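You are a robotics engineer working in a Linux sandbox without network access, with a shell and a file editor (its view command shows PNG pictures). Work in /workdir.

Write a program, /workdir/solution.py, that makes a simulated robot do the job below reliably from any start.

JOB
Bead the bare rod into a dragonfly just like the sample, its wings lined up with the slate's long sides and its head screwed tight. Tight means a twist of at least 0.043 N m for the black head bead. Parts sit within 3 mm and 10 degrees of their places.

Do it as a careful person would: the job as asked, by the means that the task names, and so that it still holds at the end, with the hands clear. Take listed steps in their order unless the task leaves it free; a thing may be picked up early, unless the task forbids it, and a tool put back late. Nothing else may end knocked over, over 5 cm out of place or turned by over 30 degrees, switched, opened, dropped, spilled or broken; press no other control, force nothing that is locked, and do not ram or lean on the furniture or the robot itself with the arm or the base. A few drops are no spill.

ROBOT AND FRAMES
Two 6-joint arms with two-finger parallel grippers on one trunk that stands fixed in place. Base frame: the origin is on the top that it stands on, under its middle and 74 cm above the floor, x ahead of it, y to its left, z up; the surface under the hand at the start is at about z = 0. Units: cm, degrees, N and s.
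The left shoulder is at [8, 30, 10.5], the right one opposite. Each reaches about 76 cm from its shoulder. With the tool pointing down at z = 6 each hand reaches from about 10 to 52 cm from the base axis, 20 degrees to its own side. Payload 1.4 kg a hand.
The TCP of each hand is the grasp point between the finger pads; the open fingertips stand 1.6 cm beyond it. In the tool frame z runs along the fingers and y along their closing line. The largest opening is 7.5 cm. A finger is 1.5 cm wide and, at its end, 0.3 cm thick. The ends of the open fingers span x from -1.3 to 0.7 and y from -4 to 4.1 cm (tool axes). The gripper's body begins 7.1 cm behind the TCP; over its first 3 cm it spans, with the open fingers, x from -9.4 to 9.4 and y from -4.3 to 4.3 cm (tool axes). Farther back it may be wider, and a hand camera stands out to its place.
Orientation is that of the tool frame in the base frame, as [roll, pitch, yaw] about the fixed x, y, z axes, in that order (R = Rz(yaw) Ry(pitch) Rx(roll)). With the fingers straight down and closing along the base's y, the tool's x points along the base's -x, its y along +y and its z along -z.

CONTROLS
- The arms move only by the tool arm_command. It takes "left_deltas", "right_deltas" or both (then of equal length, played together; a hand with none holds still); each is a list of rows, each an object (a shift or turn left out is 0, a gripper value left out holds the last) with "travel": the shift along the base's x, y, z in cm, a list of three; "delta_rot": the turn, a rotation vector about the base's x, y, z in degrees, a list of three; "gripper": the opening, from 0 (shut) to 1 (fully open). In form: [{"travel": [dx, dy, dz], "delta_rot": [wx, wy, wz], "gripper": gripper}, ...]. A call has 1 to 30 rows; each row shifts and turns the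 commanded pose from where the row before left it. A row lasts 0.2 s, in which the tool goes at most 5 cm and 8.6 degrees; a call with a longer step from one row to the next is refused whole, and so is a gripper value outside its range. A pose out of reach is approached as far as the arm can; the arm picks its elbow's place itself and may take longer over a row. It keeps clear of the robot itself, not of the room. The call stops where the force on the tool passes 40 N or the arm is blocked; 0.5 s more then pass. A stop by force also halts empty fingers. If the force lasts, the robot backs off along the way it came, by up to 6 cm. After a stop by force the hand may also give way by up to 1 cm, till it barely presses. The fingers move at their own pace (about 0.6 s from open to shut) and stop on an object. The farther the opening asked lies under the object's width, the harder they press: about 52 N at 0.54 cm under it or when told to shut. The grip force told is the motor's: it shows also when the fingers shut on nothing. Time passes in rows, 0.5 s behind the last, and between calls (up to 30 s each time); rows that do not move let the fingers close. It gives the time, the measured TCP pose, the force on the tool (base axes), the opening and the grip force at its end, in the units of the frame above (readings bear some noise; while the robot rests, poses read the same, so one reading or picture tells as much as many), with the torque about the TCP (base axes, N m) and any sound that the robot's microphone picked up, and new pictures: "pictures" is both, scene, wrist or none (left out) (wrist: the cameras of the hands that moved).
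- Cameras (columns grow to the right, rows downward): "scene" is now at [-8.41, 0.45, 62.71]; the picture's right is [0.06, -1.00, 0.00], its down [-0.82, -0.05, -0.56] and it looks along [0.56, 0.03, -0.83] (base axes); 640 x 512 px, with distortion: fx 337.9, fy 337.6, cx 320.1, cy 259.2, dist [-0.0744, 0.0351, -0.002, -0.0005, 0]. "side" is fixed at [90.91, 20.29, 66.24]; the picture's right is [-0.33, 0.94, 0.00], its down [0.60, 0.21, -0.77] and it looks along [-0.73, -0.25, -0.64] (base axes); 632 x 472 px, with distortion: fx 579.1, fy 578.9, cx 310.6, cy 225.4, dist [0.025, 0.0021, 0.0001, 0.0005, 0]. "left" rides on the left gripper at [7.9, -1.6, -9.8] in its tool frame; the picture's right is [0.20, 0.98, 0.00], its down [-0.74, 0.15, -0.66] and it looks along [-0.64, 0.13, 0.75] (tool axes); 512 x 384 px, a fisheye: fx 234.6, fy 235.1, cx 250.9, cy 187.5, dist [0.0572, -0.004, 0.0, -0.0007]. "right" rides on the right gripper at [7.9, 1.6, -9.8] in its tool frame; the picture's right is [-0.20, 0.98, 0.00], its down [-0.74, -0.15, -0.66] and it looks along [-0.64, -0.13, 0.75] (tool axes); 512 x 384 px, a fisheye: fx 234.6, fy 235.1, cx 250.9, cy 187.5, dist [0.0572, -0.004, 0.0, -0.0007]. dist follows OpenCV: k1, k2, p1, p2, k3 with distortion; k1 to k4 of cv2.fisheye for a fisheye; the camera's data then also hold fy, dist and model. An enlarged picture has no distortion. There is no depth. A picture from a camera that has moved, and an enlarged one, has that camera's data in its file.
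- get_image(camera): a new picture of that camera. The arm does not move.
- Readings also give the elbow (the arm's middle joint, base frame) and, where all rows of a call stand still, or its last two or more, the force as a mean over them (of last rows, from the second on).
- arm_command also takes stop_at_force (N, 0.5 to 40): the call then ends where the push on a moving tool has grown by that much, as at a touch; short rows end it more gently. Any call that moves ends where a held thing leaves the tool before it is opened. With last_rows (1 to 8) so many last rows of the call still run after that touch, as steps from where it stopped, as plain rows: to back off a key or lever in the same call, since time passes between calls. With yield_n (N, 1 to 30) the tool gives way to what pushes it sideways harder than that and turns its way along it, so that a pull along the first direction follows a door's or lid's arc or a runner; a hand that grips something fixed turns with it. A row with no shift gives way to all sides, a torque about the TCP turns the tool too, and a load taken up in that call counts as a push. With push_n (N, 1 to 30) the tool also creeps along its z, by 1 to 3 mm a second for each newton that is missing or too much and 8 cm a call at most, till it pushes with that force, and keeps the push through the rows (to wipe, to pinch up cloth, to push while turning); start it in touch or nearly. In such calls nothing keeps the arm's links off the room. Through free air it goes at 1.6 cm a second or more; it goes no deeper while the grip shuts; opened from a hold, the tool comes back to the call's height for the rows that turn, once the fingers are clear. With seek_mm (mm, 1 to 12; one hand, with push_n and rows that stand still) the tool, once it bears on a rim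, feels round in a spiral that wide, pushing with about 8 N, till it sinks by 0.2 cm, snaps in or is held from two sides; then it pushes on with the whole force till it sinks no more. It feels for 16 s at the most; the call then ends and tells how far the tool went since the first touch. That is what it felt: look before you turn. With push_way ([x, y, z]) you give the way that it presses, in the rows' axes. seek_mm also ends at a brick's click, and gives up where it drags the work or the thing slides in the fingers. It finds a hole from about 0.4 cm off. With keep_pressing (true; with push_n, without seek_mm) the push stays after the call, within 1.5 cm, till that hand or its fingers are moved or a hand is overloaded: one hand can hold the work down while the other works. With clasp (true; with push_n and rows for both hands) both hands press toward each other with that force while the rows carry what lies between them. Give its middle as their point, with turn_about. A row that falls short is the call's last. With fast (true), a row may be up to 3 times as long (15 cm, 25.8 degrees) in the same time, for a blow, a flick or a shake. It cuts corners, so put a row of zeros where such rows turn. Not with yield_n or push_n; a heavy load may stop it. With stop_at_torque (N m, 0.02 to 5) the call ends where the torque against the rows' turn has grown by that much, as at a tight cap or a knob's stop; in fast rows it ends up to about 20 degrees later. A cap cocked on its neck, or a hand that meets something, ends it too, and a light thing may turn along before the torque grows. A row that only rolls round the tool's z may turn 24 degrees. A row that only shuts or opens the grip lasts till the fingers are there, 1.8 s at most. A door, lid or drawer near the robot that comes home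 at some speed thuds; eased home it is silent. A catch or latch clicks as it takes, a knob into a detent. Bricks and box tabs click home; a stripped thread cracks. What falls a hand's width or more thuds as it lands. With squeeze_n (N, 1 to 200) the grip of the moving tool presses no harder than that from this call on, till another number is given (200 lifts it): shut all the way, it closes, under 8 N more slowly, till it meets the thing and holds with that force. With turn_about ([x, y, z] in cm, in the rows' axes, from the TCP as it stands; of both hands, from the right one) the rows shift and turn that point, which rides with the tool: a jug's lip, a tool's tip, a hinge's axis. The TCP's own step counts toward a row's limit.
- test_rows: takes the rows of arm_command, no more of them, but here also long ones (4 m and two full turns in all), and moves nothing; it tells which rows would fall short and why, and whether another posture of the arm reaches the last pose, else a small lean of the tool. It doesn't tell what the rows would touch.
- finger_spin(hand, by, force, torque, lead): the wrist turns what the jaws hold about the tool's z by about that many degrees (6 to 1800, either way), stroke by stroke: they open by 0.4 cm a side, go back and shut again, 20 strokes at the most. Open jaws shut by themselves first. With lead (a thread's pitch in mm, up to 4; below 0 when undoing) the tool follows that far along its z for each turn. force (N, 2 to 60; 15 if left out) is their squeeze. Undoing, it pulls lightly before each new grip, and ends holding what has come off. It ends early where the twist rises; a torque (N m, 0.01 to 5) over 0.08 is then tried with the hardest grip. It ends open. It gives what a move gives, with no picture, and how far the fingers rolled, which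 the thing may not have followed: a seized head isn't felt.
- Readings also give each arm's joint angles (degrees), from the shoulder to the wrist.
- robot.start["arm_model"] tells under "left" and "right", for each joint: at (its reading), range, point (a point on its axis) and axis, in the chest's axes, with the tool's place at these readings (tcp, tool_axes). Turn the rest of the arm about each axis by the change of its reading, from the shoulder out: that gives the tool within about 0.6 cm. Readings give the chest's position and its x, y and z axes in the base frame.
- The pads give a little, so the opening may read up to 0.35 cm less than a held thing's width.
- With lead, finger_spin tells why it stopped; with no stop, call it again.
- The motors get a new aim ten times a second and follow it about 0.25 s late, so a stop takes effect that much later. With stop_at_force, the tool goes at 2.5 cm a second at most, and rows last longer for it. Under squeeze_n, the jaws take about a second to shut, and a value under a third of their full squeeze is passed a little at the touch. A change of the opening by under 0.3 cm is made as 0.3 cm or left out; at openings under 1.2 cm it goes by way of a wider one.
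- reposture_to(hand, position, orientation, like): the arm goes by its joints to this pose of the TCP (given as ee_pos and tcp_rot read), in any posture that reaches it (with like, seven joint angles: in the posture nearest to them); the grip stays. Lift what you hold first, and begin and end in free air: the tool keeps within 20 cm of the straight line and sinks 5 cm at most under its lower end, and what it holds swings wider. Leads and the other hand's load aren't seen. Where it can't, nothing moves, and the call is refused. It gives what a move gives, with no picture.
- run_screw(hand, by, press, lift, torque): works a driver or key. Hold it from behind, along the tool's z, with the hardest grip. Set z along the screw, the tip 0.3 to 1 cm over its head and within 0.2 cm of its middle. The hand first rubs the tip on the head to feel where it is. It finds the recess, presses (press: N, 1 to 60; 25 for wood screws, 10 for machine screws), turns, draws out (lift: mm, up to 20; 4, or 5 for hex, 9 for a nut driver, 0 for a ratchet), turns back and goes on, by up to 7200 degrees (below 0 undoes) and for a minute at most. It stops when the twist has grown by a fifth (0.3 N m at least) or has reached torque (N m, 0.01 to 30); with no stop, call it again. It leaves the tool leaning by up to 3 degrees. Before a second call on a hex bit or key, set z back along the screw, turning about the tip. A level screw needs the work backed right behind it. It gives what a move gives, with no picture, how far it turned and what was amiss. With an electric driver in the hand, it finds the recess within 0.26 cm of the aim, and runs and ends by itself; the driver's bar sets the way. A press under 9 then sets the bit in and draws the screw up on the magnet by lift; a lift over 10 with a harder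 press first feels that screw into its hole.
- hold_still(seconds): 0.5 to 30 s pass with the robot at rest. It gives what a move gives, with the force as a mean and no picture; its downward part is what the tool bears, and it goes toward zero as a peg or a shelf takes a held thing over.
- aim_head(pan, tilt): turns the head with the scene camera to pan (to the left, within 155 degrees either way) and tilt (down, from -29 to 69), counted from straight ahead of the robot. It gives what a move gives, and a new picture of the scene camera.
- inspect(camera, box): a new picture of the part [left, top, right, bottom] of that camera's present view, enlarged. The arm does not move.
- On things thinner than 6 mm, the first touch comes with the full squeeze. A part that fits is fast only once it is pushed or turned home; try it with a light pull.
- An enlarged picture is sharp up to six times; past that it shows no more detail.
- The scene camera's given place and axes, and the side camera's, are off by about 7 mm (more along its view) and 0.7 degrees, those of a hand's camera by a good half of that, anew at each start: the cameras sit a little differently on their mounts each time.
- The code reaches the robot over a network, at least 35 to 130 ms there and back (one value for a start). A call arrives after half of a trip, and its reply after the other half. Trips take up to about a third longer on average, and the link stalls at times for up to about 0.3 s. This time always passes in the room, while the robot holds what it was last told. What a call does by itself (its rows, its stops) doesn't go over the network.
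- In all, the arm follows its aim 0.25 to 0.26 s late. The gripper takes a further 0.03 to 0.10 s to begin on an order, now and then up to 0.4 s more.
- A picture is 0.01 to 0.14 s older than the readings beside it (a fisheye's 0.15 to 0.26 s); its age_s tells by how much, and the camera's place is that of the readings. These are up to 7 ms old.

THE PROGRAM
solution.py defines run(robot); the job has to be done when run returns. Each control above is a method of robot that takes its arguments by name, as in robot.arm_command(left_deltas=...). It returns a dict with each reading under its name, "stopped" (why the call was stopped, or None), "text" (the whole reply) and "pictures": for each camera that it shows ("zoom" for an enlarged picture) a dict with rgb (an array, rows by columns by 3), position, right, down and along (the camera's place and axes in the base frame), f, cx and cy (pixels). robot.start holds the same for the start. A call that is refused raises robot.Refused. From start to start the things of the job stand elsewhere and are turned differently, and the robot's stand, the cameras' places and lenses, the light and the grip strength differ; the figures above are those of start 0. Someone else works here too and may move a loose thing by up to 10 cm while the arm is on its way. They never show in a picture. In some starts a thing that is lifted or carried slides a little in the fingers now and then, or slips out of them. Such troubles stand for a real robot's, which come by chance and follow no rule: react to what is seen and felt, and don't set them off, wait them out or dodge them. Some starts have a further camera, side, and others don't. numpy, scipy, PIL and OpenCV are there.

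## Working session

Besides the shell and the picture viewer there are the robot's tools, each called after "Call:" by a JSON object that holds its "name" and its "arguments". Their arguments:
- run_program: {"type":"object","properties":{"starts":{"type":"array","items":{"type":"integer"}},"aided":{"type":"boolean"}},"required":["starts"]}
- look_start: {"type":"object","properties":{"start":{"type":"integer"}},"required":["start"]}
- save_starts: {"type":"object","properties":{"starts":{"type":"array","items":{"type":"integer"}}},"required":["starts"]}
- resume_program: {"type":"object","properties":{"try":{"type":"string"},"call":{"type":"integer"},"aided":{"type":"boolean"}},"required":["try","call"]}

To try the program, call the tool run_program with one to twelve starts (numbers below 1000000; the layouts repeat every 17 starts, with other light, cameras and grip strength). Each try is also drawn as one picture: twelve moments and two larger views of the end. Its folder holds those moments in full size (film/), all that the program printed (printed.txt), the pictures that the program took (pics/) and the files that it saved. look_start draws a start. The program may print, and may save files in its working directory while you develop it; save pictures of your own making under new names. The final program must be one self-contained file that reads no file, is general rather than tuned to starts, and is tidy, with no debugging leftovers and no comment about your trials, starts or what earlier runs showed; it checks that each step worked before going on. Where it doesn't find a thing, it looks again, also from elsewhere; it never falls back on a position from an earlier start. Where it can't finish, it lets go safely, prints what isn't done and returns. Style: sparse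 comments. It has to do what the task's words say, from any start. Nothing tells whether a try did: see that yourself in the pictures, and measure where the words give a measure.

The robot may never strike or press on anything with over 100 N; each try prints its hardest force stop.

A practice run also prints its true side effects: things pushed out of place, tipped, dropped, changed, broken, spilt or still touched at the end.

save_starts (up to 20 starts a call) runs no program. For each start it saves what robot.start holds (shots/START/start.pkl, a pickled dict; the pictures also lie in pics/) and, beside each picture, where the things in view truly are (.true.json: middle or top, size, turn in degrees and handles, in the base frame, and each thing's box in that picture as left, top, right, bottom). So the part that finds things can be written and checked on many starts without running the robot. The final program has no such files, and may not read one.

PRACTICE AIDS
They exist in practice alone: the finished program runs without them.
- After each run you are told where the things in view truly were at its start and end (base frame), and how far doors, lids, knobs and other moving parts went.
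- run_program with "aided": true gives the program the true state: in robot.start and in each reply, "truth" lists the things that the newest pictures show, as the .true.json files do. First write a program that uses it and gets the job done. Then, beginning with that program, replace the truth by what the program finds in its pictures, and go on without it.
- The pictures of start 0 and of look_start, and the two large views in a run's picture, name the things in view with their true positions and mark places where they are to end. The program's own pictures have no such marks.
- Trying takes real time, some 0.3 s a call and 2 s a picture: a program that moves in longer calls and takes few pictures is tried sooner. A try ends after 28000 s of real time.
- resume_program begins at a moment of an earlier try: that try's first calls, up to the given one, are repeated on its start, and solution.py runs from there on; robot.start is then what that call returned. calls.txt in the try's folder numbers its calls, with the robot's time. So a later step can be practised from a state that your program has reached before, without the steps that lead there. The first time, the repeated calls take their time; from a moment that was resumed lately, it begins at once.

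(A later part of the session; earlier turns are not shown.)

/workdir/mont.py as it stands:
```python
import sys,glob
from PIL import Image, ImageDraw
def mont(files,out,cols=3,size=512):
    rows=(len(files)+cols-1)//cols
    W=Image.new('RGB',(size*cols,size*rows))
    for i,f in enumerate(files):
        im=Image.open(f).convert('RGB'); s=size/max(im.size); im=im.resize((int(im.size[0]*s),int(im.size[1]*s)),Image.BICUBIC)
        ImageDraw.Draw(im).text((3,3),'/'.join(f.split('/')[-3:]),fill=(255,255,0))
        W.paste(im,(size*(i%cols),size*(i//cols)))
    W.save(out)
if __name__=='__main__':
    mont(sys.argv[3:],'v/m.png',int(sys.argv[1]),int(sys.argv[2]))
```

View /workdir/v/m.png

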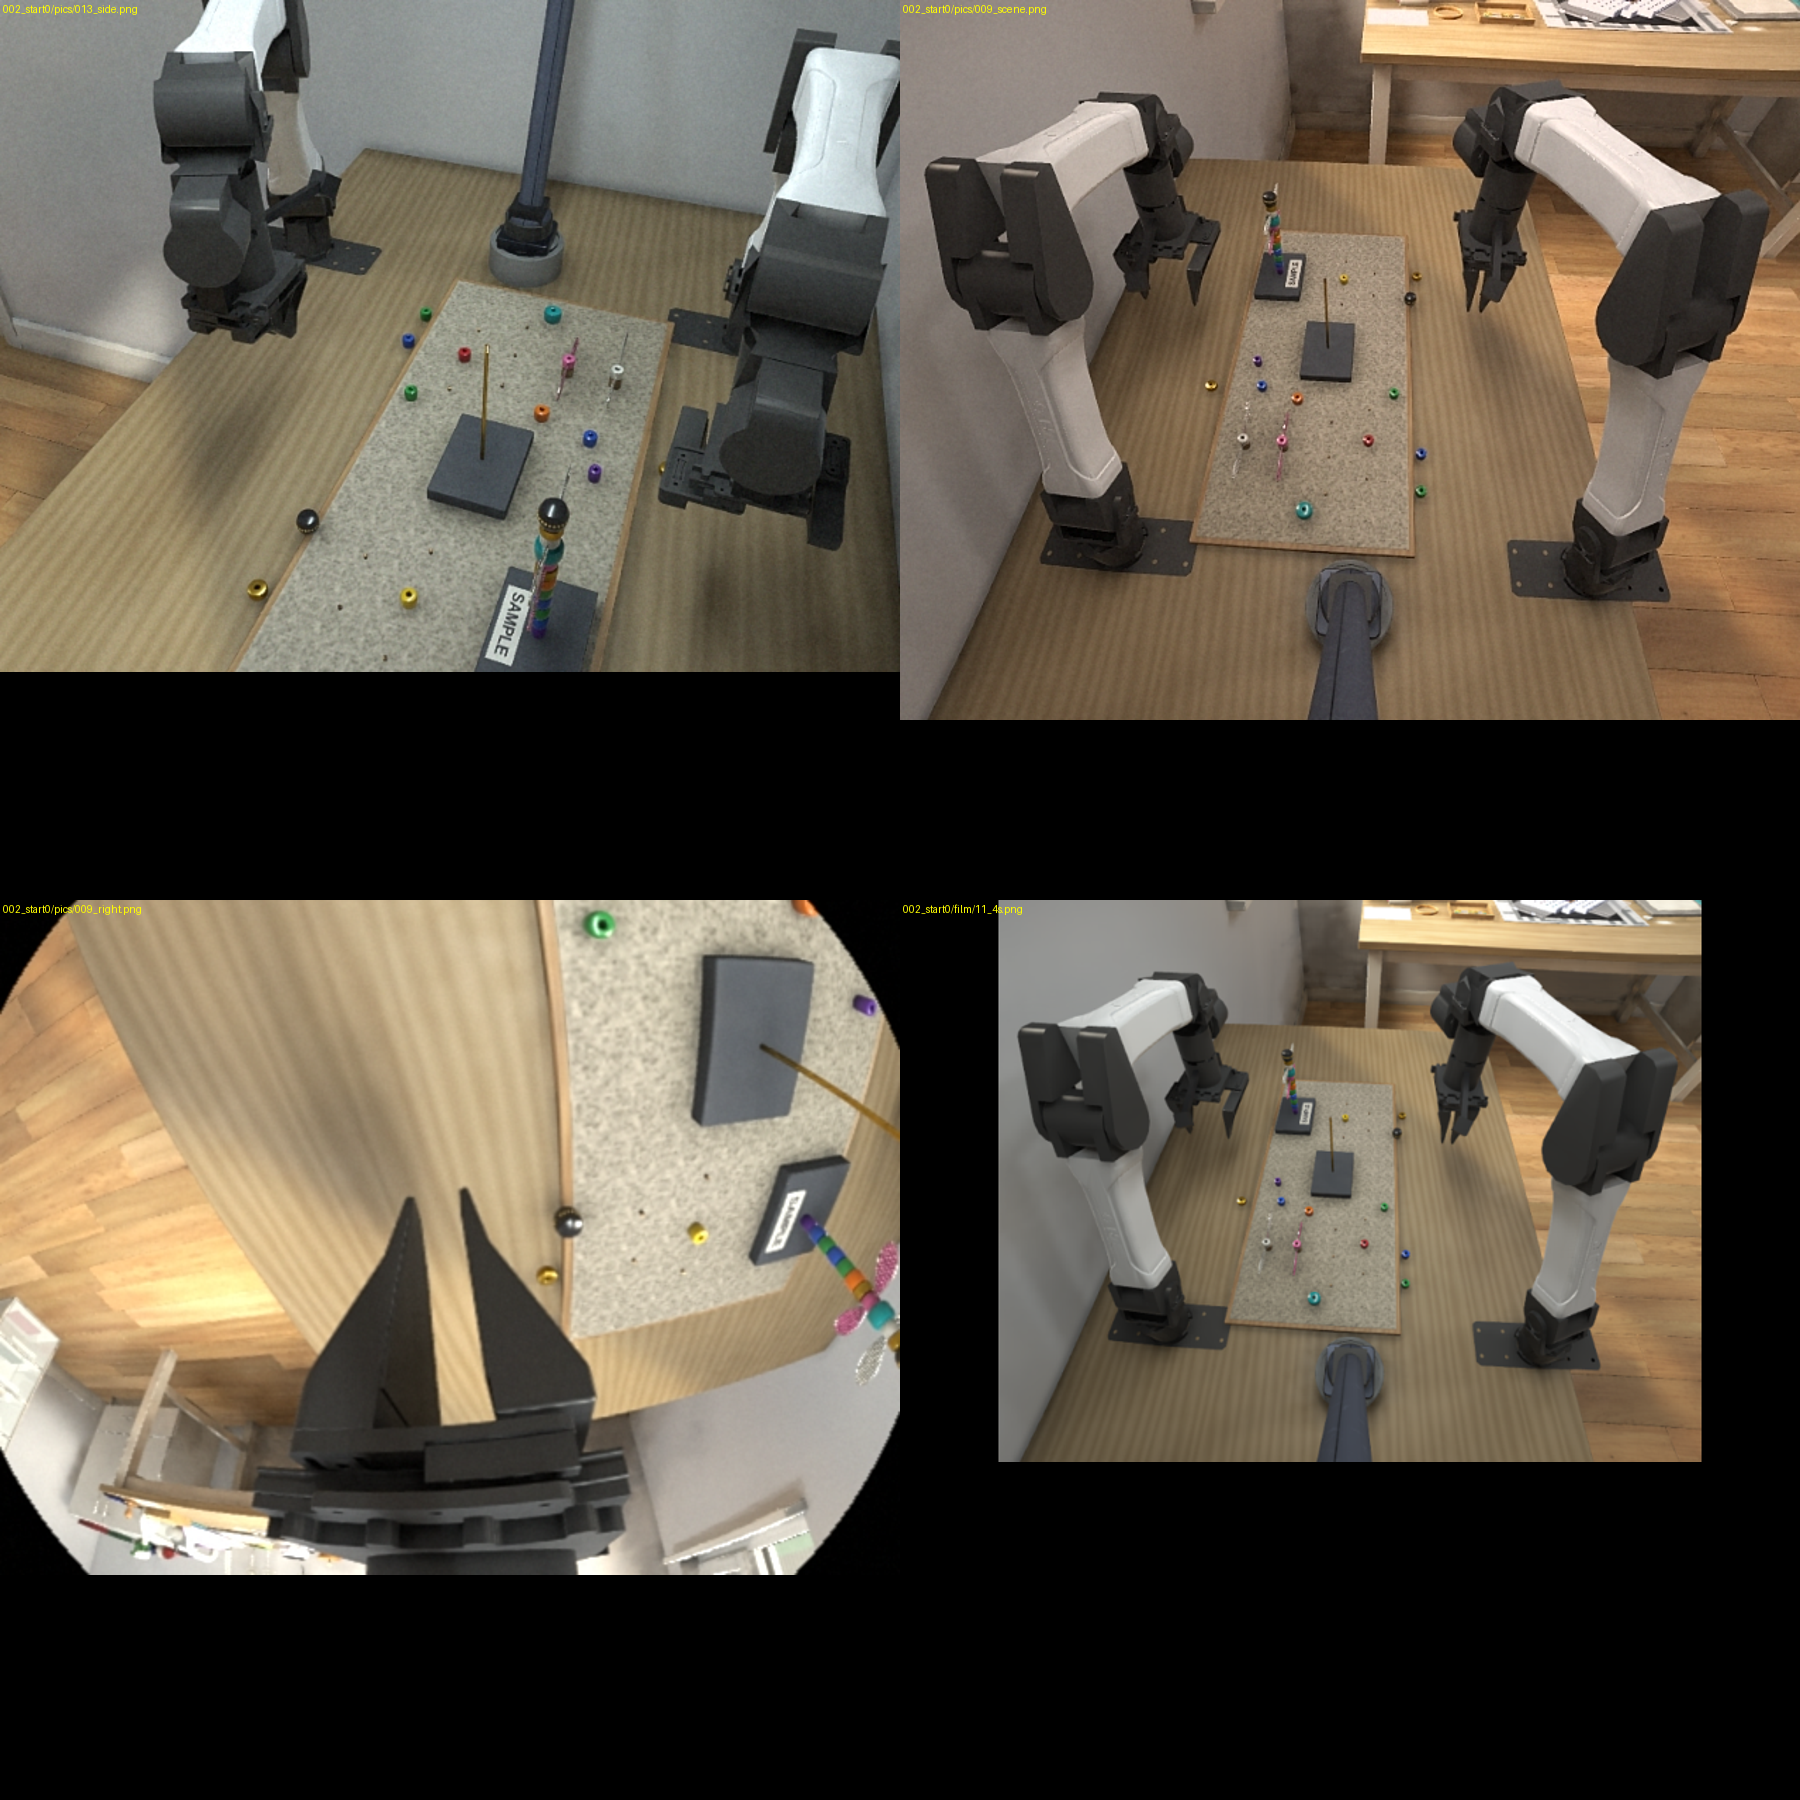

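```bash
cd /workdir; cat > dev0.py <<'EOF'
import numpy as np, cv2, time, pickle
from scipy.spatial.transform import Rotation as Rot
np.set_printoptions(precision=2,suppress=True,linewidth=170)
DOWN=np.diag([-1.,1,-1])
BASE={'left':np.array([6,30.]),'right':np.array([6,-30.])}
def rot(ax,deg): return Rot.from_euler(ax,deg,degrees=True).as_matrix()
def toolR(az,tilt,roll=0): return rot('z',az)@rot('y',-tilt)@DOWN@rot('z',roll)
def azim(h,p):
    d=np.array(p[:2])-BASE[h]; return np.degrees(np.arctan2(d[1],d[0]))
def project(c,P):
    P=np.atleast_2d(P)-c['position']; X=np.stack([P@c['right'],P@c['down'],P@c['along']],1)
    d=c.get('dist'); m=c.get('model')
    if m=='fisheye':
        r=np.hypot(X[:,0],X[:,1])+1e-9; t=np.arctan2(r,X[:,2]); td=t*(1+d[0]*t**2+d[1]*t**4+d[2]*t**6+d[3]*t**8); x,y=X[:,0]*td/r,X[:,1]*td/r
    else:
        x,y=X[:,0]/X[:,2],X[:,1]/X[:,2]
        if m:
            r2=x*x+y*y;k=1+d[0]*r2+d[1]*r2**2+d[4]*r2**3
            x,y=x*k+2*d[2]*x*y+d[3]*(r2+2*x*x),y*k+d[2]*(r2+2*y*y)+2*d[3]*x*y
    return np.stack([c['f']*x+c['cx'],c.get('fy',c['f'])*y+c['cy']],1)
class Dev:
    def __init__(s,robot):
        s.r=robot; s.last=robot.start; s.log=[]
        s.cmd={h:s.pose(h) for h in BASE}
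        try:
            s.cams={k:{a:b for a,b in v.items() if a!='rgb'} for k,v in robot.start['pictures'].items()}
            s.mount={}
            for h in BASE:
                p,R=s.pose(h);c=s.cams[h]
                s.mount[h]={'position':R.T@(c['position']-p),**{k:R.T@c[k] for k in('right','down','along')}}
            pickle.dump((s.cams,s.mount),open('/workdir/v/cams.pkl','wb'))
        except Exception as e:
            s.cams,s.mount=pickle.load(open('/workdir/v/cams.pkl','rb'))
    def pose(s,h): return np.array(s.last[h+'_ee_pos']),rot('xyz',s.last[h+'_tcp_rot'])
    def q(s,h): return np.array(s.last[h+'_joint angles'])[[0,1,3,4,5,6]]
    def cam(s,n):
        c=dict(s.cams[n])
        if n in BASE:
            p,R=s.pose(n);m=s.mount[n]
            c.update({k:R@m[k] for k in m});c['position']=c['position']+p
        return c
    def go(s,h,p=None,R=None,g=None,step=4.,still=0,show=True,**kw):
        p0,R0=s.cmd[h]; p=p0 if p is None else np.array(p,float); R=R0 if R is None else R
        w=Rot.from_matrix(R@R0.T).as_rotvec(degrees=True)
        n=int(max(1,np.ceil(np.linalg.norm(p-p0)/step),np.ceil(np.linalg.norm(w)/(2*step))))
        row={'travel':list((p-p0)/n),'delta_rot':list(w/n)}
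        if g is not None: row['gripper']=g/7.5
        r=s.r.arm_command(**{h+'_deltas':[row]*n+[{}]*still},**kw)
        s.last=r; s.cmd[h]=(p,R)
        pm,Rm=s.pose(h)
        s.log.append(dict(h=h,cp=p,cR=R,p=pm,R=Rm,q=s.q(h),F=r[h+'_wrist_force'],T=r[h+'_wrist_torque'],t=r['time_s']))
        extra=[l for l in r['text'].split('\n') if not l.startswith(('left_','right_','chest','head','time_s')) and 'joints allow' not in l]
        if show: print(h[0],'cmd',p,'err',pm-p,Rot.from_matrix(Rm@R.T).as_rotvec(degrees=True),'q',s.q(h),'F',r[h+'_wrist_force'],r[h+'_wrist_torque'],'w',r[h+'_width'],r[h+'_gripper_force'],r['stopped'] or '',extra or '')
        return r
    def by(s,h,d,**kw): return s.go(h,s.cmd[h][0]+d,**kw)
    def zoom(s,n,P,k=6):
        u,v=project(s.cam(n),P)[0]; w,hh={'scene':(640,512),'side':(632,472)}.get(n,(512,512)); w/=2*k;hh/=2*k
        r=s.r.inspect(camera=n,box=[int(u-w),int(v-hh),int(u+w),int(v+hh)]); s.truth=r.get('truth'); return r['pictures']['zoom']
    def tr(s,name,cam='scene'):
        r=s.r.get_image(camera=cam); t=r['truth']
        t=t['things'] if isinstance(t,dict) else t
        for x in t:
            if any(n in x['name'] for n in name.split(',')): print('   TRUE',x['name'],x['centre'],x['yaw'],x['tilt'])
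    def save(s): pickle.dump(s.log,open('log.pkl','wb'))
EOF
cat > solution.py <<'EOF'
import sys; sys.path.insert(0,'/workdir')
from dev0 import *
def run(robot):
    d=Dev(robot); tip=np.array([37.5,5.5,18])
    print(robot.start['truth'])
    for h,back in(('left',0),('right',7)):
        az=azim(h,tip);R=toolR(az,38);u=np.array([np.cos(np.radians(az)),np.sin(np.radians(az)),0])
        d.go(h,[36,26*(1 if h=='left' else -1),23],toolR(0,38),g=1.5)
        d.go(h,tip-back*u+[0,0,5],R)
        d.go(h,tip-back*u+[0,0,2.6],R,step=1)
    d.go('right',g=7.5)
    robot.get_image(camera='left');robot.get_image(camera='right');robot.get_image(camera='side')
    d.zoom('scene',tip,3);d.zoom('side',tip,2)
    t=time.time()
    for ax in range(3):
        for sg,n in((1,5),(-1,10),(1,5)):
            for i in range(n):
                d.by('left',np.eye(3)[ax]*sg*0.15)
                robot.inspect(camera='left',box=[180,90,320,230])
    print(time.time()-t)
    for i in range(3): d.go('left',still=5)
    d.zoom('right',tip,4)
    d.save()
EOF
```

```text
(no output)
```

Call:
{"name": "run_program", "arguments": {"starts": [0], "aided": true}}

```text
start 0: the program ran to its end; ended at 67 s after 136 calls; force stops 0; side effects: none; picture: runs/003_start0/film.png
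truly, at the start (base frame, cm): slate rod stand middle [37.5, 5.5, 9.5], turned 0.0 degrees; purple bead middle [34.8, 16.5, 1.8], turned -140.0 degrees; blue bead middle [30.2, 15.1, 1.7], turned 86.0 degrees; green bead middle [15.2, -8.9, 0.7], turned 28.0 degrees; blue bead middle [20.8, -9.1, 0.7], turned -78.0 degrees; green bead middle [30.1, -5.1, 1.7], turned 141.0 degrees; orange bead middle [28.3, 9.4, 1.7], turned -74.0 degrees; gold spacer bead middle [30.6, 23.4, 0.5], turned 61.0 degrees; pink wing pair middle [20.5, 10.5, 2.4], turned 0.0 degrees; large teal bead middle [11.3, 6.5, 1.8], turned 95.0 degrees; white wing pair middle [20.5, 16.0, 3.5], turned 0.0 degrees; gold spacer bead middle [57.0, -9.4, 0.5], turned -136.0 degrees; black head bead middle [49.8, -7.9, 2.0], turned 129.0 degrees; sample dragonfly middle [54.0, 15.5, 10.2], turned 0.0 degrees; cream bead board middle [37.5, 6.5, 1.5], turned 0.0 degrees; yellow bead middle [54.0, 4.0, 1.7], turned 0.0 degrees
truly, at the end (base frame, cm): slate rod stand middle [37.5, 5.5, 9.5], turned 0.0 degrees; purple bead middle [34.8, 16.5, 1.8], turned -140.0 degrees; blue bead middle [30.2, 15.1, 1.7], turned 86.0 degrees; green bead middle [15.2, -8.9, 0.7], turned 28.0 degrees; blue bead middle [20.8, -9.1, 0.7], turned -78.0 degrees; green bead middle [30.1, -5.1, 1.7], turned 141.0 degrees; orange bead middle [28.3, 9.4, 1.7], turned -74.0 degrees; gold spacer bead middle [30.6, 23.4, 0.5], turned 61.0 degrees; pink wing pair middle [20.5, 10.5, 2.4], turned 0.0 degrees; large teal bead middle [11.3, 6.5, 1.8], turned 95.0 degrees; white wing pair middle [20.5, 16.0, 3.5], turned 0.0 degrees; gold spacer bead middle [57.0, -9.4, 0.5], turned -136.0 degrees; black head bead middle [49.8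, -7.9, 2.0], turned 129.0 degrees; cream bead board middle [37.5, 6.5, 1.5], turned 0.0 degrees; red bead middle [22.0, -1.5, 1.7], turned 0.0 degrees; yellow bead middle [54.0, 4.0, 1.7], turned 0.0 degrees
.8  4.5 85.9 51.9 90.3  0. ] F [-2.0, 2.1, -1.5] [-0.1, -0.04, 0.0] w 1.47 0.1  
l cmd [37.5  5.5 20.9] err [0.06 0.19 0.04] [0.37 0.09 0.26] q [37.8  4.5 85.9 51.9 90.3  0. ] F [-0.3, 1.5, -1.5] [-0.01, 0.02, 0.02] w 1.47 0.1  
l cmd [37.5   5.5  20.75] err [0.05 0.19 0.19] [0.37 0.09 0.26] q [37.8  4.5 86.  51.8 90.3  0. ] F [-0.1, 0.0, 0.9] [-0.01, -0.01, -0.02] w 1.47 0.1  
l cmd [37.5  5.5 20.6] err [0.06 0.2  0.28] [0.37 0.09 0.26] q [37.7  4.5 86.1 51.7 90.3  0. ] F [1.8, -1.1, 3.5] [0.09, 0.03, 0.05] w 1.47 0.1  
l cmd [37.5   5.5  20.45] err [0.   0.2  0.13] [0.56 0.33 0.26] q [37.8  4.4 86.7 51.4 90.3  0. ] F [1.7, -2.0, 2.9] [0.04, 0.0, -0.02] w 1.47 0.1  
l cmd [37.5  5.5 20.3] err [0.01 0.19 0.13] [0.56 0.33 0.26] q [37.8  4.4 87.  51.1 90.3  0. ] F [2.0, -1.4, 2.4] [0.09, 0.04, 0.04] w 1.47 0.1  
l cmd [37.5   5.5  20.15] err [0.08 0.17 0.2 ] [0.49 0.25 0.26] q [37.7  4.4 87.3 50.8 90.3  0. ] F [2.8, -1.4, 2.8] [0.06, 0.01, 0.04] w 1.47 0.0  
l cmd [37.5  5.5 20. ] err [0.12 0.11 0.28] [0.37 0.09 0.26] q [37.8  4.4 87.5 50.4 90.3  0. ] F [2.9, -1.8, 3.3] [0.07, 0.05, -0.01] w 1.47 0.1  
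l cmd [37.5   5.5  19.85] err [0.18 0.08 0.22] [0.31 0.01 0.26] q [37.8  4.4 88.1 49.7 90.3  0. ] F [3.3, -2.6, 3.6] [0.03, 0.16, -0.04] w 1.47 0.2  
l cmd [37.5  5.5 20. ] err [0.18 0.07 0.06] [0.31 0.01 0.26] q [37.8  4.4 88.1 49.7 90.3  0. ] F [1.3, -1.0, 1.7] [-0.01, 0.07, 0.0] w 1.47 0.1  
l cmd [37.5   5.5  20.15] err [ 0.18  0.08 -0.09] [0.31 0.01 0.26] q [37.8  4.4 88.1 49.7 90.3  0. ] F [-0.3, -0.6, -0.8] [-0.02, 0.0, 0.01] w 1.47 0.1  
l cmd [37.5  5.5 20.3] err [ 0.18  0.08 -0.24] [0.31 0.01 0.26] q [37.8  4.4 88.1 49.8 90.3  0. ] F [0.5, -0.8, -1.0] [0.02, -0.06, 0.0] w 1.47 0.1  
l cmd [37.5   5.5  20.45] err [ 0.18  0.07 -0.38] [0.31 0.01 0.26] q [37.8  4.4 88.  49.8 90.3  0. ] F [0.0, 1.7, -1.4] [-0.03, -0.04, 0.07] w 1.47 0.1  
l cmd [37.5  5.5 20.6] err [ 0.17  0.08 -0.53] [0.37 0.09 0.26] q [37.8  4.4 88.  49.8 90.3  0. ] F [-2.0, 2.6, -2.9] [-0.05, 0.01, -0.02] w 1.47 0.1  
163.72341775894165
l cmd [37.5  5.5 20.6] err [ 0.14  0.1  -0.53] [0.43 0.17 0.26] q [37.8  4.4 88.  50.  90.3  0. ] F [-2.2, 2.0, -3.4] [-0.05, -0.06, -0.02] w 1.47 0.1  
l cmd [37.5  5.5 20.6] err [ 0.1   0.09 -0.52] [0.43 0.17 0.26] q [37.8  4.4 87.9 50.  90.3  0. ] F [-1.7, 1.7, -3.2] [-0.03, -0.07, 0.03] w 1.47 0.0  
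l cmd [37.5  5.5 20.6] err [ 0.08  0.08 -0.5 ] [0.43 0.17 0.26] q [37.8  4.4 87.9 50.1 90.3  0. ] F [-1.5, 1.7, -3.6] [0.01, -0.07, -0.01] w 1.47 0.1
```

```bash
cd /workdir; tail -n +2 runs/003_start0/printed.txt | cut -c1-150 | head -55; ls runs/003_start0/pics | grep png | head -12 | tr '\n' ' '; P=runs/003_start0/pics; python3 mont.py 3 600 $(ls $P/*.png | sed -n 5,9p) $(ls $P/*.png | tail -1)
```

```text
l cmd [36. 26. 23.] err [-0.49  0.08  0.29] [-0.39  0.9  -1.1 ] q [  9.1 -14.7  97.3  60.4  94.5   6.6] F [1.3, 1.2, 3.1] [0.05, 0.03, -0.06] w 1.47 0
l cmd [37.5  5.5 23. ] err [-0.26  0.61 -0.19] [0.61 0.67 1.04] q [37.6  5.1 80.6 57.2 90.5  0.5] F [-3.8, 1.9, -4.7] [0.04, 0.03, 0.0] w 1.47 0.0  
l cmd [37.5  5.5 20.6] err [-0.09  0.33 -0.19] [0.91 1.19 0.67] q [37.6  5.  86.1 52.5 90.2  0.3] F [2.1, -2.2, 2.4] [0.05, 0.04, 0.04] w 1.47 0.1  
r cmd [ 36. -26.  23.] err [-0.41  0.05  0.16] [0.39 1.   1.3 ] q [  9.4 -14.5  97.5  60.2  94.6   6.7] F [0.2, -0.3, 3.4] [0.02, 0.08, 0.13] w 1.47 0
r cmd [32.85  0.26 23.  ] err [-0.12 -1.06 -0.25] [-0.6   0.23 -1.7 ] q [47.8  5.4 80.5 56.7 90.9  0.8] F [-4.3, -4.8, -3.7] [0.12, -0.11, -0.1] w 1.4
r cmd [32.85  0.26 20.6 ] err [ 0.37 -0.31  1.38] [ 0.98 -1.31 -1.47] q [48.   4.6 84.3 51.4 90.9  0.6] F [0.5, -0.5, 6.8] [0.22, -0.25, -0.09] w 1.47
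r cmd [32.85  0.26 20.6 ] err [ 0.06 -0.37  0.78] [ 0.49 -0.65 -0.74] q [48.2  4.6 85.3 51.3 90.4  0.3] F [0.5, -0.1, 3.6] [0.05, -0.04, -0.06] w 7.49
l cmd [37.65  5.5  20.6 ] err [-0.08  0.65 -0.67] [1.4  1.44 1.16] q [37.2  5.  87.  52.  90.6  0.3] F [2.4, 0.4, 0.7] [-0.03, 0.08, 0.02] w 1.47 0.1 
l cmd [37.8  5.5 20.6] err [-0.2   0.57 -0.63] [1.22 1.33 1.1 ] q [37.2  5.  86.9 51.9 90.3  0.2] F [-1.3, 0.9, -2.5] [0.02, 0.07, 0.04] w 1.47 0.1  
l cmd [37.95  5.5  20.6 ] err [-0.34  0.57 -0.62] [1.22 1.33 0.9 ] q [37.2  5.  86.9 51.9 90.2  0.1] F [-2.5, 1.3, -2.0] [0.03, 0.08, 0.05] w 1.47 0.1
l cmd [38.1  5.5 20.6] err [-0.47  0.57 -0.62] [1.16 1.38 0.74] q [37.1  5.  86.9 51.9 90.1  0. ] F [-1.9, 2.8, -4.3] [0.02, 0.08, 0.04] w 1.47 0.1  
l cmd [38.25  5.5  20.6 ] err [-0.56  0.53 -0.47] [0.91 1.19 0.67] q [37.1  5.1 86.6 51.8 89.9 -0.1] F [-3.7, 1.8, -3.7] [0.06, 0.07, 0.07] w 1.47 0.1
l cmd [38.1  5.5 20.6] err [-0.4   0.49 -0.43] [0.85 1.11 0.57] q [37.1  5.1 86.6 51.8 89.9 -0.1] F [-3.0, 1.9, -2.6] [0.05, 0.05, 0.05] w 1.47 0.0  
l cmd [37.95  5.5  20.6 ] err [-0.28  0.46 -0.41] [0.85 1.11 0.57] q [37.2  5.  86.6 51.8 89.9 -0.1] F [0.1, 1.7, -1.0] [0.04, 0.1, 0.07] w 1.47 0.1  
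l cmd [37.8  5.5 20.6] err [-0.14  0.45 -0.4 ] [0.85 1.11 0.57] q [37.2  5.  86.6 51.8 89.9 -0.1] F [-0.9, 1.4, -1.2] [0.09, 0.05, 0.04] w 1.47 0.0  
l cmd [37.65  5.5  20.6 ] err [ 0.    0.44 -0.39] [0.85 1.11 0.47] q [37.3  5.  86.6 51.8 89.9 -0.1] F [1.7, -0.1, 0.9] [0.06, 0.04, 0.02] w 1.47 0.1 
l cmd [37.5  5.5 20.6] err [ 0.09  0.35 -0.39] [0.86 1.11 0.37] q [37.4  5.  86.6 51.8 90.  -0.1] F [2.2, -0.4, 1.3] [-0.01, 0.13, -0.03] w 1.47 0.0  
l cmd [37.35  5.5  20.6 ] err [ 0.22  0.35 -0.38] [0.79 1.03 0.37] q [37.4  5.  86.6 51.8 90.  -0.1] F [4.1, -0.6, 2.5] [-0.03, 0.17, -0.06] w 1.47 0.
l cmd [37.2  5.5 20.6] err [ 0.36  0.35 -0.38] [0.79 1.03 0.37] q [37.4  4.9 86.6 51.8 90.   0. ] F [5.2, -0.2, 2.5] [-0.07, 0.15, -0.09] w 1.47 0.0  
l cmd [37.05  5.5  20.6 ] err [ 0.5   0.36 -0.38] [0.86 0.98 0.44] q [37.5  4.9 86.7 51.7 90.1  0. ] F [5.5, -1.1, 3.2] [-0.08, 0.18, -0.12] w 1.47 0.
l cmd [36.9  5.5 20.6] err [ 0.62  0.4  -0.35] [0.92 0.68 0.52] q [37.6  4.6 87.1 51.5 90.4  0. ] F [6.0, -1.2, 2.8] [-0.09, 0.27, -0.15] w 1.47 0.2  
l cmd [36.75  5.5  20.6 ] err [ 0.72  0.45 -0.34] [0.93 0.55 0.58] q [37.6  4.4 87.3 51.4 90.6  0. ] F [6.6, -1.0, 3.1] [-0.14, 0.26, -0.19] w 1.47 0.
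l cmd [36.9  5.5 20.6] err [ 0.57  0.45 -0.35] [1.05 0.58 0.64] q [37.6  4.4 87.3 51.4 90.6  0. ] F [4.0, 0.2, 0.6] [-0.14, 0.19, -0.13] w 1.47 0.1  
l cmd [37.05  5.5  20.6 ] err [ 0.42  0.45 -0.36] [0.99 0.63 0.58] q [37.6  4.4 87.3 51.4 90.6  0. ] F [4.2, 0.0, 0.8] [-0.13, 0.18, -0.1] w 1.47 0.1 
l cmd [37.2  5.5 20.6] err [ 0.27  0.45 -0.37] [0.99 0.63 0.58] q [37.6  4.4 87.3 51.4 90.6  0. ] F [1.3, 0.4, 0.4] [-0.02, 0.11, -0.05] w 1.47 0.0  
l cmd [37.35  5.5  20.6 ] err [ 0.13  0.44 -0.38] [0.99 0.63 0.58] q [37.6  4.4 87.3 51.3 90.5  0. ] F [-0.1, 1.3, -1.0] [0.01, 0.04, -0.02] w 1.47 0.
l cmd [37.5  5.5 20.6] err [-0.02  0.44 -0.38] [0.99 0.63 0.58] q [37.6  4.4 87.3 51.3 90.5  0. ] F [0.4, 1.2, -1.1] [0.03, 0.03, 0.02] w 1.47 0.0  
l cmd [37.5   5.65 20.6 ] err [ 0.    0.33 -0.39] [0.99 0.63 0.58] q [37.5  4.4 87.3 51.3 90.4  0. ] F [0.6, -0.6, 0.0] [0.0, 0.08, 0.05] w 1.47 0.0  
l cmd [37.5  5.8 20.6] err [ 0.03  0.22 -0.38] [0.92 0.68 0.62] q [37.4  4.4 87.3 51.3 90.4  0. ] F [0.1, -1.4, 1.1] [0.06, 0.05, 0.05] w 1.47 0.2  
l cmd [37.5   5.95 20.6 ] err [ 0.04  0.09 -0.36] [0.86 0.73 0.66] q [37.3  4.4 87.3 51.4 90.3 -0.1] F [1.6, -0.6, 0.7] [-0.03, 0.1, 0.04] w 1.47 0.0 
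l cmd [37.5  6.1 20.6] err [ 0.05 -0.04 -0.36] [0.86 0.72 0.56] q [37.2  4.4 87.3 51.4 90.1 -0.2] F [1.6, -2.6, 0.3] [0.03, 0.12, 0.06] w 1.47 0.0  
l cmd [37.5   6.25 20.6 ] err [ 0.03 -0.21 -0.36] [0.74 0.82 0.34] q [37.2  4.4 87.3 51.4 89.9 -0.3] F [1.6, -2.9, 1.2] [0.0, 0.1, 0.03] w 1.47 0.0  
l cmd [37.5  6.1 20.6] err [ 0.02 -0.07 -0.36] [0.74 0.82 0.34] q [37.2  4.4 87.3 51.3 89.8 -0.4] F [2.3, -2.8, 3.2] [0.06, 0.04, 0.04] w 1.47 0.0  
l cmd [37.5   5.95 20.6 ] err [-0.01  0.04 -0.36] [0.74 0.82 0.24] q [37.3  4.4 87.3 51.3 89.8 -0.3] F [0.9, -1.2, 1.6] [0.04, 0.04, 0.04] w 1.47 0.1 
l cmd [37.5  5.8 20.6] err [-0.06  0.11 -0.36] [0.74 0.82 0.14] q [37.4  4.4 87.3 51.3 89.8 -0.3] F [0.4, -0.2, 0.3] [0.07, -0.01, -0.01] w 1.47 0.0  
l cmd [37.5   5.65 20.6 ] err [-0.08  0.22 -0.37] [0.74 0.82 0.04] q [37.5  4.4 87.3 51.3 89.8 -0.3] F [-1.0, 0.5, -1.3] [0.0, 0.04, 0.0] w 1.47 0.0  
l cmd [37.5  5.5 20.6] err [-0.09  0.34 -0.34] [0.74 0.82 0.04] q [37.5  4.4 87.3 51.3 89.9 -0.3] F [-0.6, 1.3, -1.9] [0.05, 0.02, -0.04] w 1.47 0.0  
l cmd [37.5   5.35 20.6 ] err [-0.1   0.46 -0.34] [0.68 0.74 0.04] q [37.6  4.4 87.3 51.3 89.9 -0.3] F [-0.9, 2.3, -3.1] [-0.03, 0.09, -0.06] w 1.47 0
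l cmd [37.5  5.2 20.6] err [-0.11  0.59 -0.33] [0.68 0.74 0.04] q [37.6  4.4 87.3 51.3 89.9 -0.2] F [-1.9, 4.2, -2.7] [-0.02, 0.1, -0.1] w 1.47 0.0  
l cmd [37.5   5.05 20.6 ] err [-0.09  0.7  -0.3 ] [0.68 0.61 0.1 ] q [37.7  4.4 87.2 51.3 90.1 -0.2] F [-2.6, 4.3, -3.8] [-0.11, 0.09, -0.09] w 1.47 0
l cmd [37.5  4.9 20.6] err [-0.07  0.86 -0.29] [0.8  0.52 0.32] q [37.8  4.4 87.2 51.3 90.4  0. ] F [-1.6, 4.6, -3.9] [-0.11, 0.11, -0.12] w 1.47 0.1 
l cmd [37.5   4.75 20.6 ] err [-0.05  1.   -0.25] [0.87 0.47 0.38] q [37.8  4.5 87.1 51.3 90.6  0.1] F [-2.7, 5.2, -3.8] [-0.11, 0.16, -0.14] w 1.47 0
l cmd [37.5  4.9 20.6] err [-0.04  0.85 -0.25] [0.8  0.39 0.38] q [37.9  4.5 87.1 51.3 90.6  0.1] F [-2.5, 5.3, -3.9] [-0.06, 0.08, -0.05] w 1.47 0.1 
l cmd [37.5   5.05 20.6 ] err [-0.04  0.7  -0.24] [0.8  0.39 0.38] q [37.8  4.5 87.  51.3 90.5  0. ] F [-1.4, 2.6, -2.7] [-0.02, 0.09, -0.03] w 1.47 0
l cmd [37.5  5.2 20.6] err [-0.03  0.55 -0.24] [0.8  0.39 0.38] q [37.8  4.5 87.  51.3 90.5  0. ] F [-0.5, 2.4, -0.7] [0.03, 0.03, 0.0] w 1.47 0.0  
l cmd [37.5   5.35 20.6 ] err [-0.03  0.4  -0.23] [0.8  0.39 0.38] q [37.8  4.4 87.  51.3 90.5  0. ] F [-0.8, 0.2, -0.6] [0.01, 0.05, 0.02] w 1.47 0.1
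l cmd [37.5  5.5 20.6] err [-0.01  0.27 -0.22] [0.8  0.39 0.38] q [37.8  4.4 87.  51.3 90.5  0. ] F [0.1, 0.5, 0.0] [0.02, 0.01, 0.04] w 1.47 0.1  
l cmd [37.5   5.5  20.75] err [-0.01  0.27 -0.37] [0.8  0.39 0.38] q [37.7  4.4 87.  51.3 90.4  0. ] F [-0.4, 0.7, -1.4] [0.05, 0.0, 0.01] w 1.47 0.3 
l cmd [37.5  5.5 20.9] err [-0.01  0.26 -0.51] [0.74 0.44 0.32] q [37.7  4.5 87.  51.3 90.4  0. ] F [-2.6, 1.2, -2.8] [-0.02, -0.03, 0.0] w 1.47 0.0  
l cmd [37.5   5.5  21.05] err [ 0.01  0.23 -0.55] [0.62 0.28 0.32] q [37.8  4.5 86.8 51.3 90.3  0. ] F [-2.0, 2.5, -3.8] [0.01, -0.05, -0.01] w 1.47 0
l cmd [37.5  5.5 21.2] err [ 0.12  0.16 -0.37] [0.31 0.01 0.26] q [37.7  4.5 86.2 51.4 90.3  0. ] F [-1.4, 1.8, -3.3] [0.0, -0.08, 0.03] w 1.47 0.1  
l cmd [37.5   5.5  21.35] err [ 0.07  0.19 -0.4 ] [0.31 0.01 0.26] q [37.7  4.5 85.9 51.8 90.3  0. ] F [-2.8, 3.9, -3.8] [-0.06, 0.03, 0.03] w 1.47 0.
l cmd [37.5  5.5 21.2] err [ 0.08  0.22 -0.25] [0.37 0.09 0.26] q [37.7  4.5 85.9 51.9 90.3  0. ] F [-2.0, 2.9, -4.3] [-0.07, 0.01, 0.07] w 1.47 0.1  
l cmd [37.5   5.5  21.05] err [ 0.06  0.2  -0.1 ] [0.37 0.09 0.26] q [37.8  4.5 85.9 51.9 90.3  0. ] F [-2.0, 2.1, -1.5] [-0.1, -0.04, 0.0] w 1.47 0.1
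l cmd [37.5  5.5 20.9] err [0.06 0.19 0.04] [0.37 0.09 0.26] q [37.8  4.5 85.9 51.9 90.3  0. ] F [-0.3, 1.5, -1.5] [-0.01, 0.02, 0.02] w 1.47 0.1  
000_left.png 000_right.png 000_scene.png 000_side.png 009_left.png 010_right.png 011_side.png 012_zoom.png 013_zoom.png 016_zoom.png 018_zoom.png 020_zoom.png 
```

View /workdir/v/m.png

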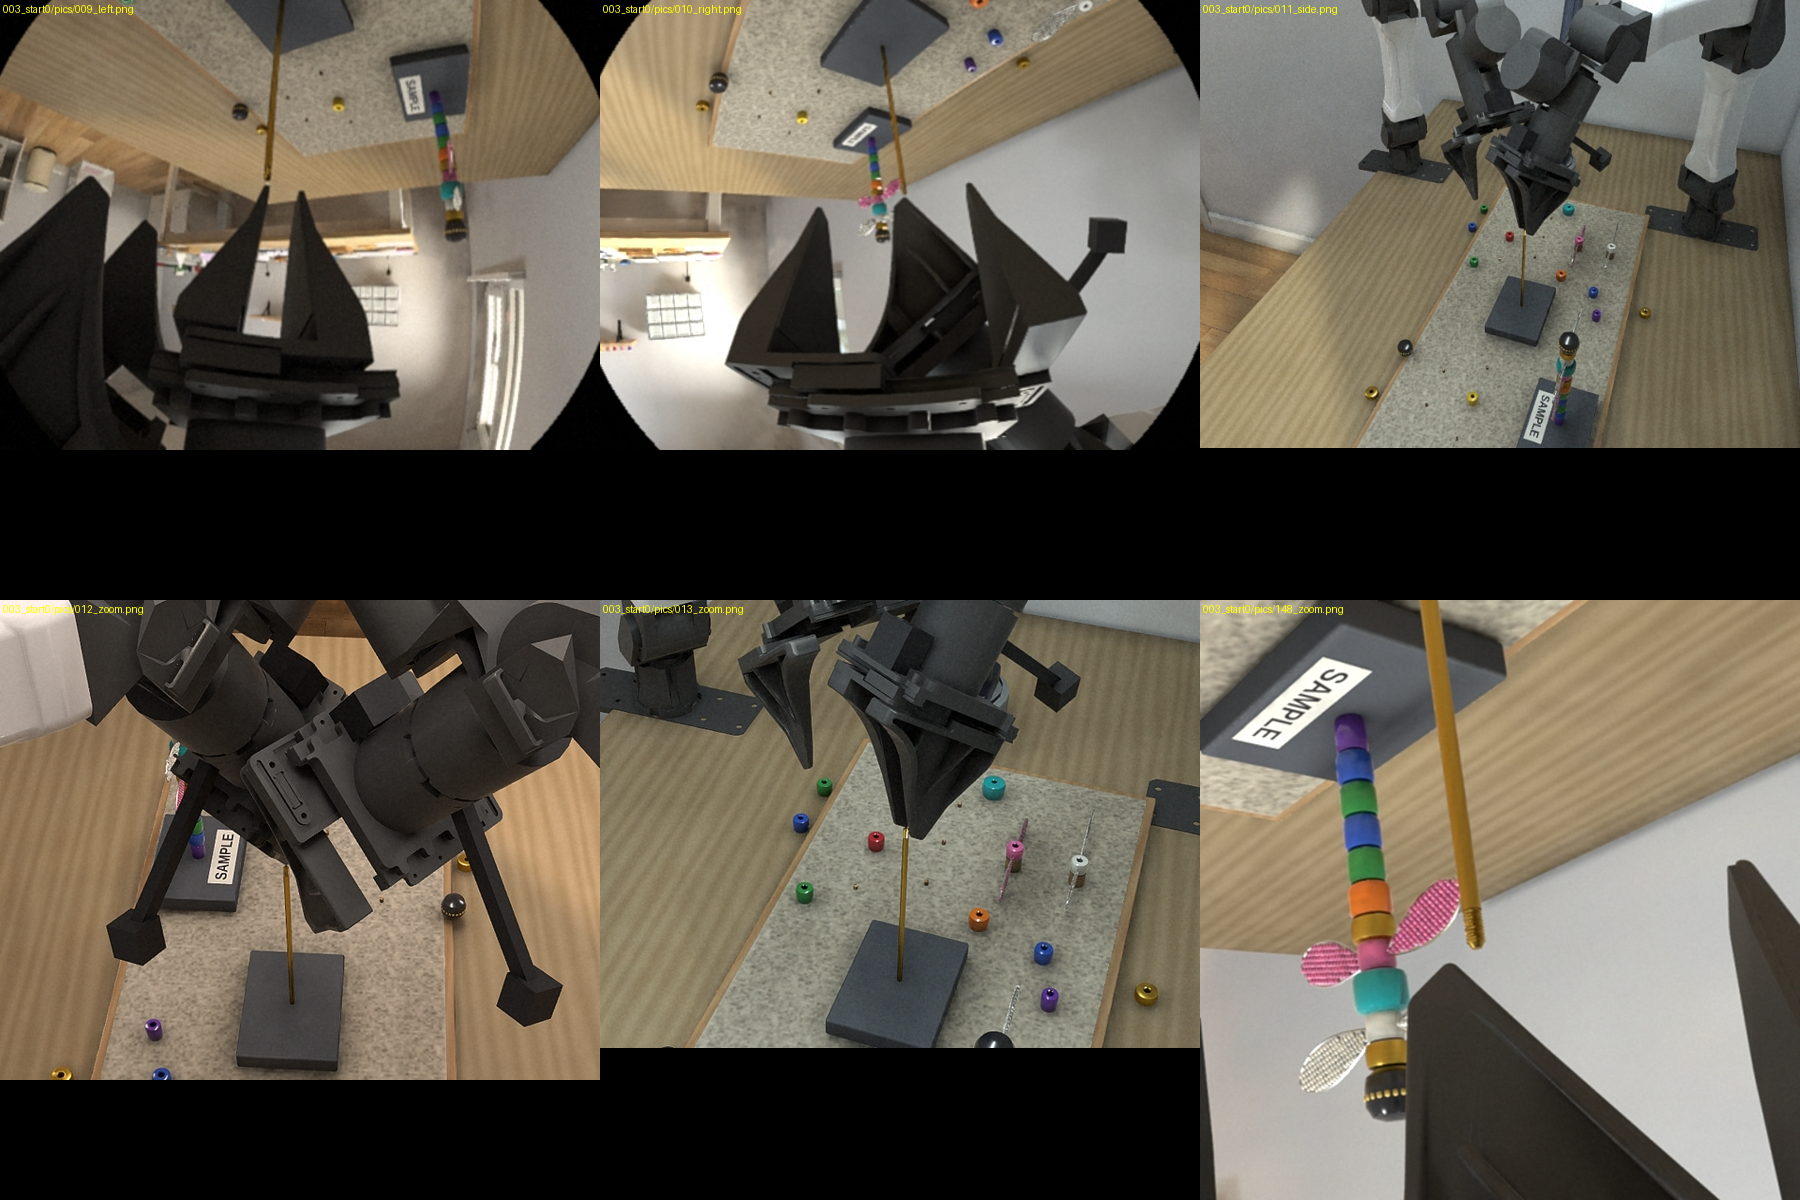

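```bash
cd /workdir; cat > solution.py <<'EOF'
import sys,os; sys.path.insert(0,'/workdir')
from dev0 import *
def run(robot):
    cwd=os.getcwd(); os.chdir('/workdir'); from kin0 import K; os.chdir(cwd)
    d=Dev(robot); tip=np.array([37.5,5.5,18])
    h='right';k=K[h]
    az=azim(h,tip);R=toolR(az,38)
    d.go(h,[36,-26,23],toolR(0,38),g=1.5)
    d.go(h,tip+[0,0,6],R)
    d.go(h,tip+[0,0,4.5],R,step=1)
    q0,_=k.ik(*d.cmd[h],d.q(h))
    out=[]
    for j in range(6):
        for i,a in enumerate(np.r_[1:8,6:-8:-1,-6:1]*0.3):
            q=q0.copy();q[j]+=a
            d.go(h,*k.fk(q),show=False)
            qm,_=k.ik(*d.pose(h),d.q(h))
            pic=None
            if i%3==0: pic=robot.inspect(camera=h,box=[170,40,330,200])['pictures']['zoom']
            out.append((j,q,qm,d.q(h),d.pose(h),pic))
    pickle.dump(out,open('out.pkl','wb'))
    d.save()
EOF
```

```text
(no output)
```

Call:
{"name": "run_program", "arguments": {"starts": [0]}}

```text
start 0: the program ran to its end; ended at 140 s after 231 calls; force stops 0; side effects: none; picture: runs/004_start0/film.png
truly, at the start (base frame, cm): slate rod stand middle [37.5, 5.5, 9.5], turned 0.0 degrees; purple bead middle [34.8, 16.5, 1.8], turned -140.0 degrees; blue bead middle [30.2, 15.1, 1.7], turned 86.0 degrees; green bead middle [15.2, -8.9, 0.7], turned 28.0 degrees; blue bead middle [20.8, -9.1, 0.7], turned -78.0 degrees; green bead middle [30.1, -5.1, 1.7], turned 141.0 degrees; orange bead middle [28.3, 9.4, 1.7], turned -74.0 degrees; gold spacer bead middle [30.6, 23.4, 0.5], turned 61.0 degrees; pink wing pair middle [20.5, 10.5, 2.4], turned 0.0 degrees; large teal bead middle [11.3, 6.5, 1.8], turned 95.0 degrees; white wing pair middle [20.5, 16.0, 3.5], turned 0.0 degrees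; gold spacer bead middle [57.0, -9.4, 0.5], turned -136.0 degrees; black head bead middle [49.8, -7.9, 2.0], turned 129.0 degrees; sample dragonfly middle [54.0, 15.5, 10.2], turned 0.0 degrees; cream bead board middle [37.5, 6.5, 1.5], turned 0.0 degrees; yellow bead middle [54.0, 4.0, 1.7], turned 0.0 degrees
truly, at the end (base frame, cm): slate rod stand middle [37.5, 5.5, 9.5], turned 0.0 degrees; purple bead middle [34.8, 16.5, 1.8], turned -140.0 degrees; blue bead middle [30.2, 15.1, 1.7], turned 86.0 degrees; green bead middle [15.2, -8.9, 0.7], turned 28.0 degrees; blue bead middle [20.8, -9.1, 0.7], turned -78.0 degrees; green bead middle [30.1, -5.1, 1.7], turned 141.0 degrees; orange bead middle [28.3, 9.4, 1.7], turned -74.0 degrees; gold spacer bead middle [30.6, 23.4, 0.5], turned 61.0 degrees; pink wing pair middle [20.5, 10.5, 2.4], turned 0.0 degrees; large teal bead middle [11.3, 6.5, 1.8], turned 95.0 degrees; white wing pair middle [20.5, 16.0, 3.5], turned 0.0 degrees; gold spacer bead middle [57.0, -9.4, 0.5], turned -136.0 degrees; black head bead middle [49.8, -7.9, 2.0], turned 129.0 degrees; sample dragonfly middle [54.0, 15.5, 10.2], turned 0.0 degrees; cream bead board middle [37.5, 6.5, 1.5], turned 0.0 degrees; red bead middle [22.0, -1.5, 1.7], turned 0.0 degrees
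r cmd [ 36. -26.  23.] err [-0.44  0.19  0.19] [0.387 1.103 1.304] q [  9.7 -14.4  97.4  60.4  94.7   7. ] F [1.3, -0.3, 3.5] [0.02, 0.09, 0.07] w 1.47 0.0  
r cmd [37.5  5.5 24. ] err [0.5  0.26 0.66] [ 1.432 -1.101 -1.691] q [48.4 26.2 49.8 64.1 90.9  1.4] F [-3.3, -3.1, -4.3] [0.01, -0.05, -0.1] w 1.47 0.0  
r cmd [37.5  5.5 22.5] err [ 0.06 -0.15 -1.04] [-1.836  1.548 -0.976] q [48.4 26.  56.  62.4 90.7  0.8] F [3.9, 5.7, 3.6] [-0.05, 0.03, -0.11] w 1.47 0.1
```

```bash
cd /workdir; python3 -c "import matplotlib; print(matplotlib.__version__)"; cat > an1.py <<'EOF'
import pickle,numpy as np
from dev0 import *
o=pickle.load(open('runs/004_start0/out.pkl','rb'))
for j in range(6):
    r=[x for x in o if x[0]==j]
    q0=r[-1][1][j]
    print('joint',j+1)
    print(' cmd',np.array([x[1][j]-q0 for x in r]))
    print(' err',np.array([x[2][j]-x[1][j] for x in r]))
EOF
python3 an1.py; P=runs/004_start0/pics; python3 mont.py 3 512 $(ls $P/*zoom.png | sed -n 1,3p)
```

```text
joint 1
 cmd [ 0.3  0.6  0.9  1.2  1.5  1.8  2.1  1.8  1.5  1.2  0.9  0.6  0.3  0.  -0.3 -0.6 -0.9 -1.2 -1.5 -1.8 -2.1 -1.8 -1.5 -1.2 -0.9 -0.6 -0.3  0. ]
 err [-0.25 -0.46 -0.22 -0.3  -0.41 -0.41 -0.22 -0.08  0.14  0.33  0.33  0.25  0.32  0.29  0.32  0.32  0.29  0.24  0.44  0.34  0.32  0.11 -0.04 -0.29 -0.3  -0.42 -0.46 -0.38]
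joint 2
 cmd [ 0.3  0.6  0.9  1.2  1.5  1.8  2.1  1.8  1.5  1.2  0.9  0.6  0.3  0.  -0.3 -0.6 -0.9 -1.2 -1.5 -1.8 -2.1 -1.8 -1.5 -1.2 -0.9 -0.6 -0.3  0. ]
 err [ 1.06  0.74  0.41  0.18 -0.12 -0.48 -0.79 -0.4  -0.07  0.12  0.44  0.76  1.05  1.35  1.54  1.21  1.43  1.76  1.51  1.7   1.5   1.2   0.9   0.58  0.21 -0.02 -0.35 -0.66]
joint 3
 cmd [ 0.3  0.6  0.9  1.2  1.5  1.8  2.1  1.8  1.5  1.2  0.9  0.6  0.3  0.  -0.3 -0.6 -0.9 -1.2 -1.5 -1.8 -2.1 -1.8 -1.5 -1.2 -0.9 -0.6 -0.3  0. ]
 err [ 0.13 -0.16 -0.05  0.43  0.01  0.08  0.21  0.57  0.81  0.47  0.69  0.68  0.09  0.59  0.47 -0.28 -0.72 -0.5  -0.03  0.26 -0.09 -0.4  -0.33 -0.51 -0.16 -0.59 -0.86 -0.95]
joint 4
 cmd [ 0.3  0.6  0.9  1.2  1.5  1.8  2.1  1.8  1.5  1.2  0.9  0.6  0.3  0.  -0.3 -0.6 -0.9 -1.2 -1.5 -1.8 -2.1 -1.8 -1.5 -1.2 -0.9 -0.6 -0.3  0. ]
 err [-0.23 -0.42 -0.73 -1.06 -1.15 -1.58 -1.16 -0.87 -0.56 -0.26  0.05  0.47  0.6   0.89  1.18  1.49  0.95  1.21  1.13  0.89  0.94  0.35  0.05 -0.27 -0.4  -0.68 -0.98 -1.14]
joint 5
 cmd [ 0.3  0.6  0.9  1.2  1.5  1.8  2.1  1.8  1.5  1.2  0.9  0.6  0.3  0.  -0.3 -0.6 -0.9 -1.2 -1.5 -1.8 -2.1 -1.8 -1.5 -1.2 -0.9 -0.6 -0.3  0. ]
 err [ 0.05 -0.15 -0.51 -0.72 -0.58 -0.78 -0.58 -0.3  -0.03  0.21  0.53  0.78  0.88  0.48  0.63  0.9   0.49  0.71  1.01  0.63  0.79  0.54  0.23  0.13 -0.21 -0.53 -0.52 -0.87]
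joint 6
 cmd [ 0.3  0.6  0.9  1.2  1.5  1.8  2.1  1.8  1.5  1.2  0.9  0.6  0.3  0.  -0.3 -0.6 -0.9 -1.2 -1.5 -1.8 -2.1 -1.8 -1.5 -1.2 -0.9 -0.6 -0.3  0. ]
 err [ 0.02 -0.28 -0.55 -0.65 -0.8  -0.79 -0.79 -0.39 -0.16  0.09  0.41  0.46  0.64  0.96  0.84  0.81  0.82  0.79  0.8   0.7   0.94  0.62  0.31  0.06 -0.23 -0.53 -0.6  -0.84]Traceback (most recent call last):
  File "<string>", line 1, in <module>
    import matplotlib; print(matplotlib.__version__)
    ^^^^^^^^^^^^^^^^^
ModuleNotFoundError: No module named 'matplotlib'
```

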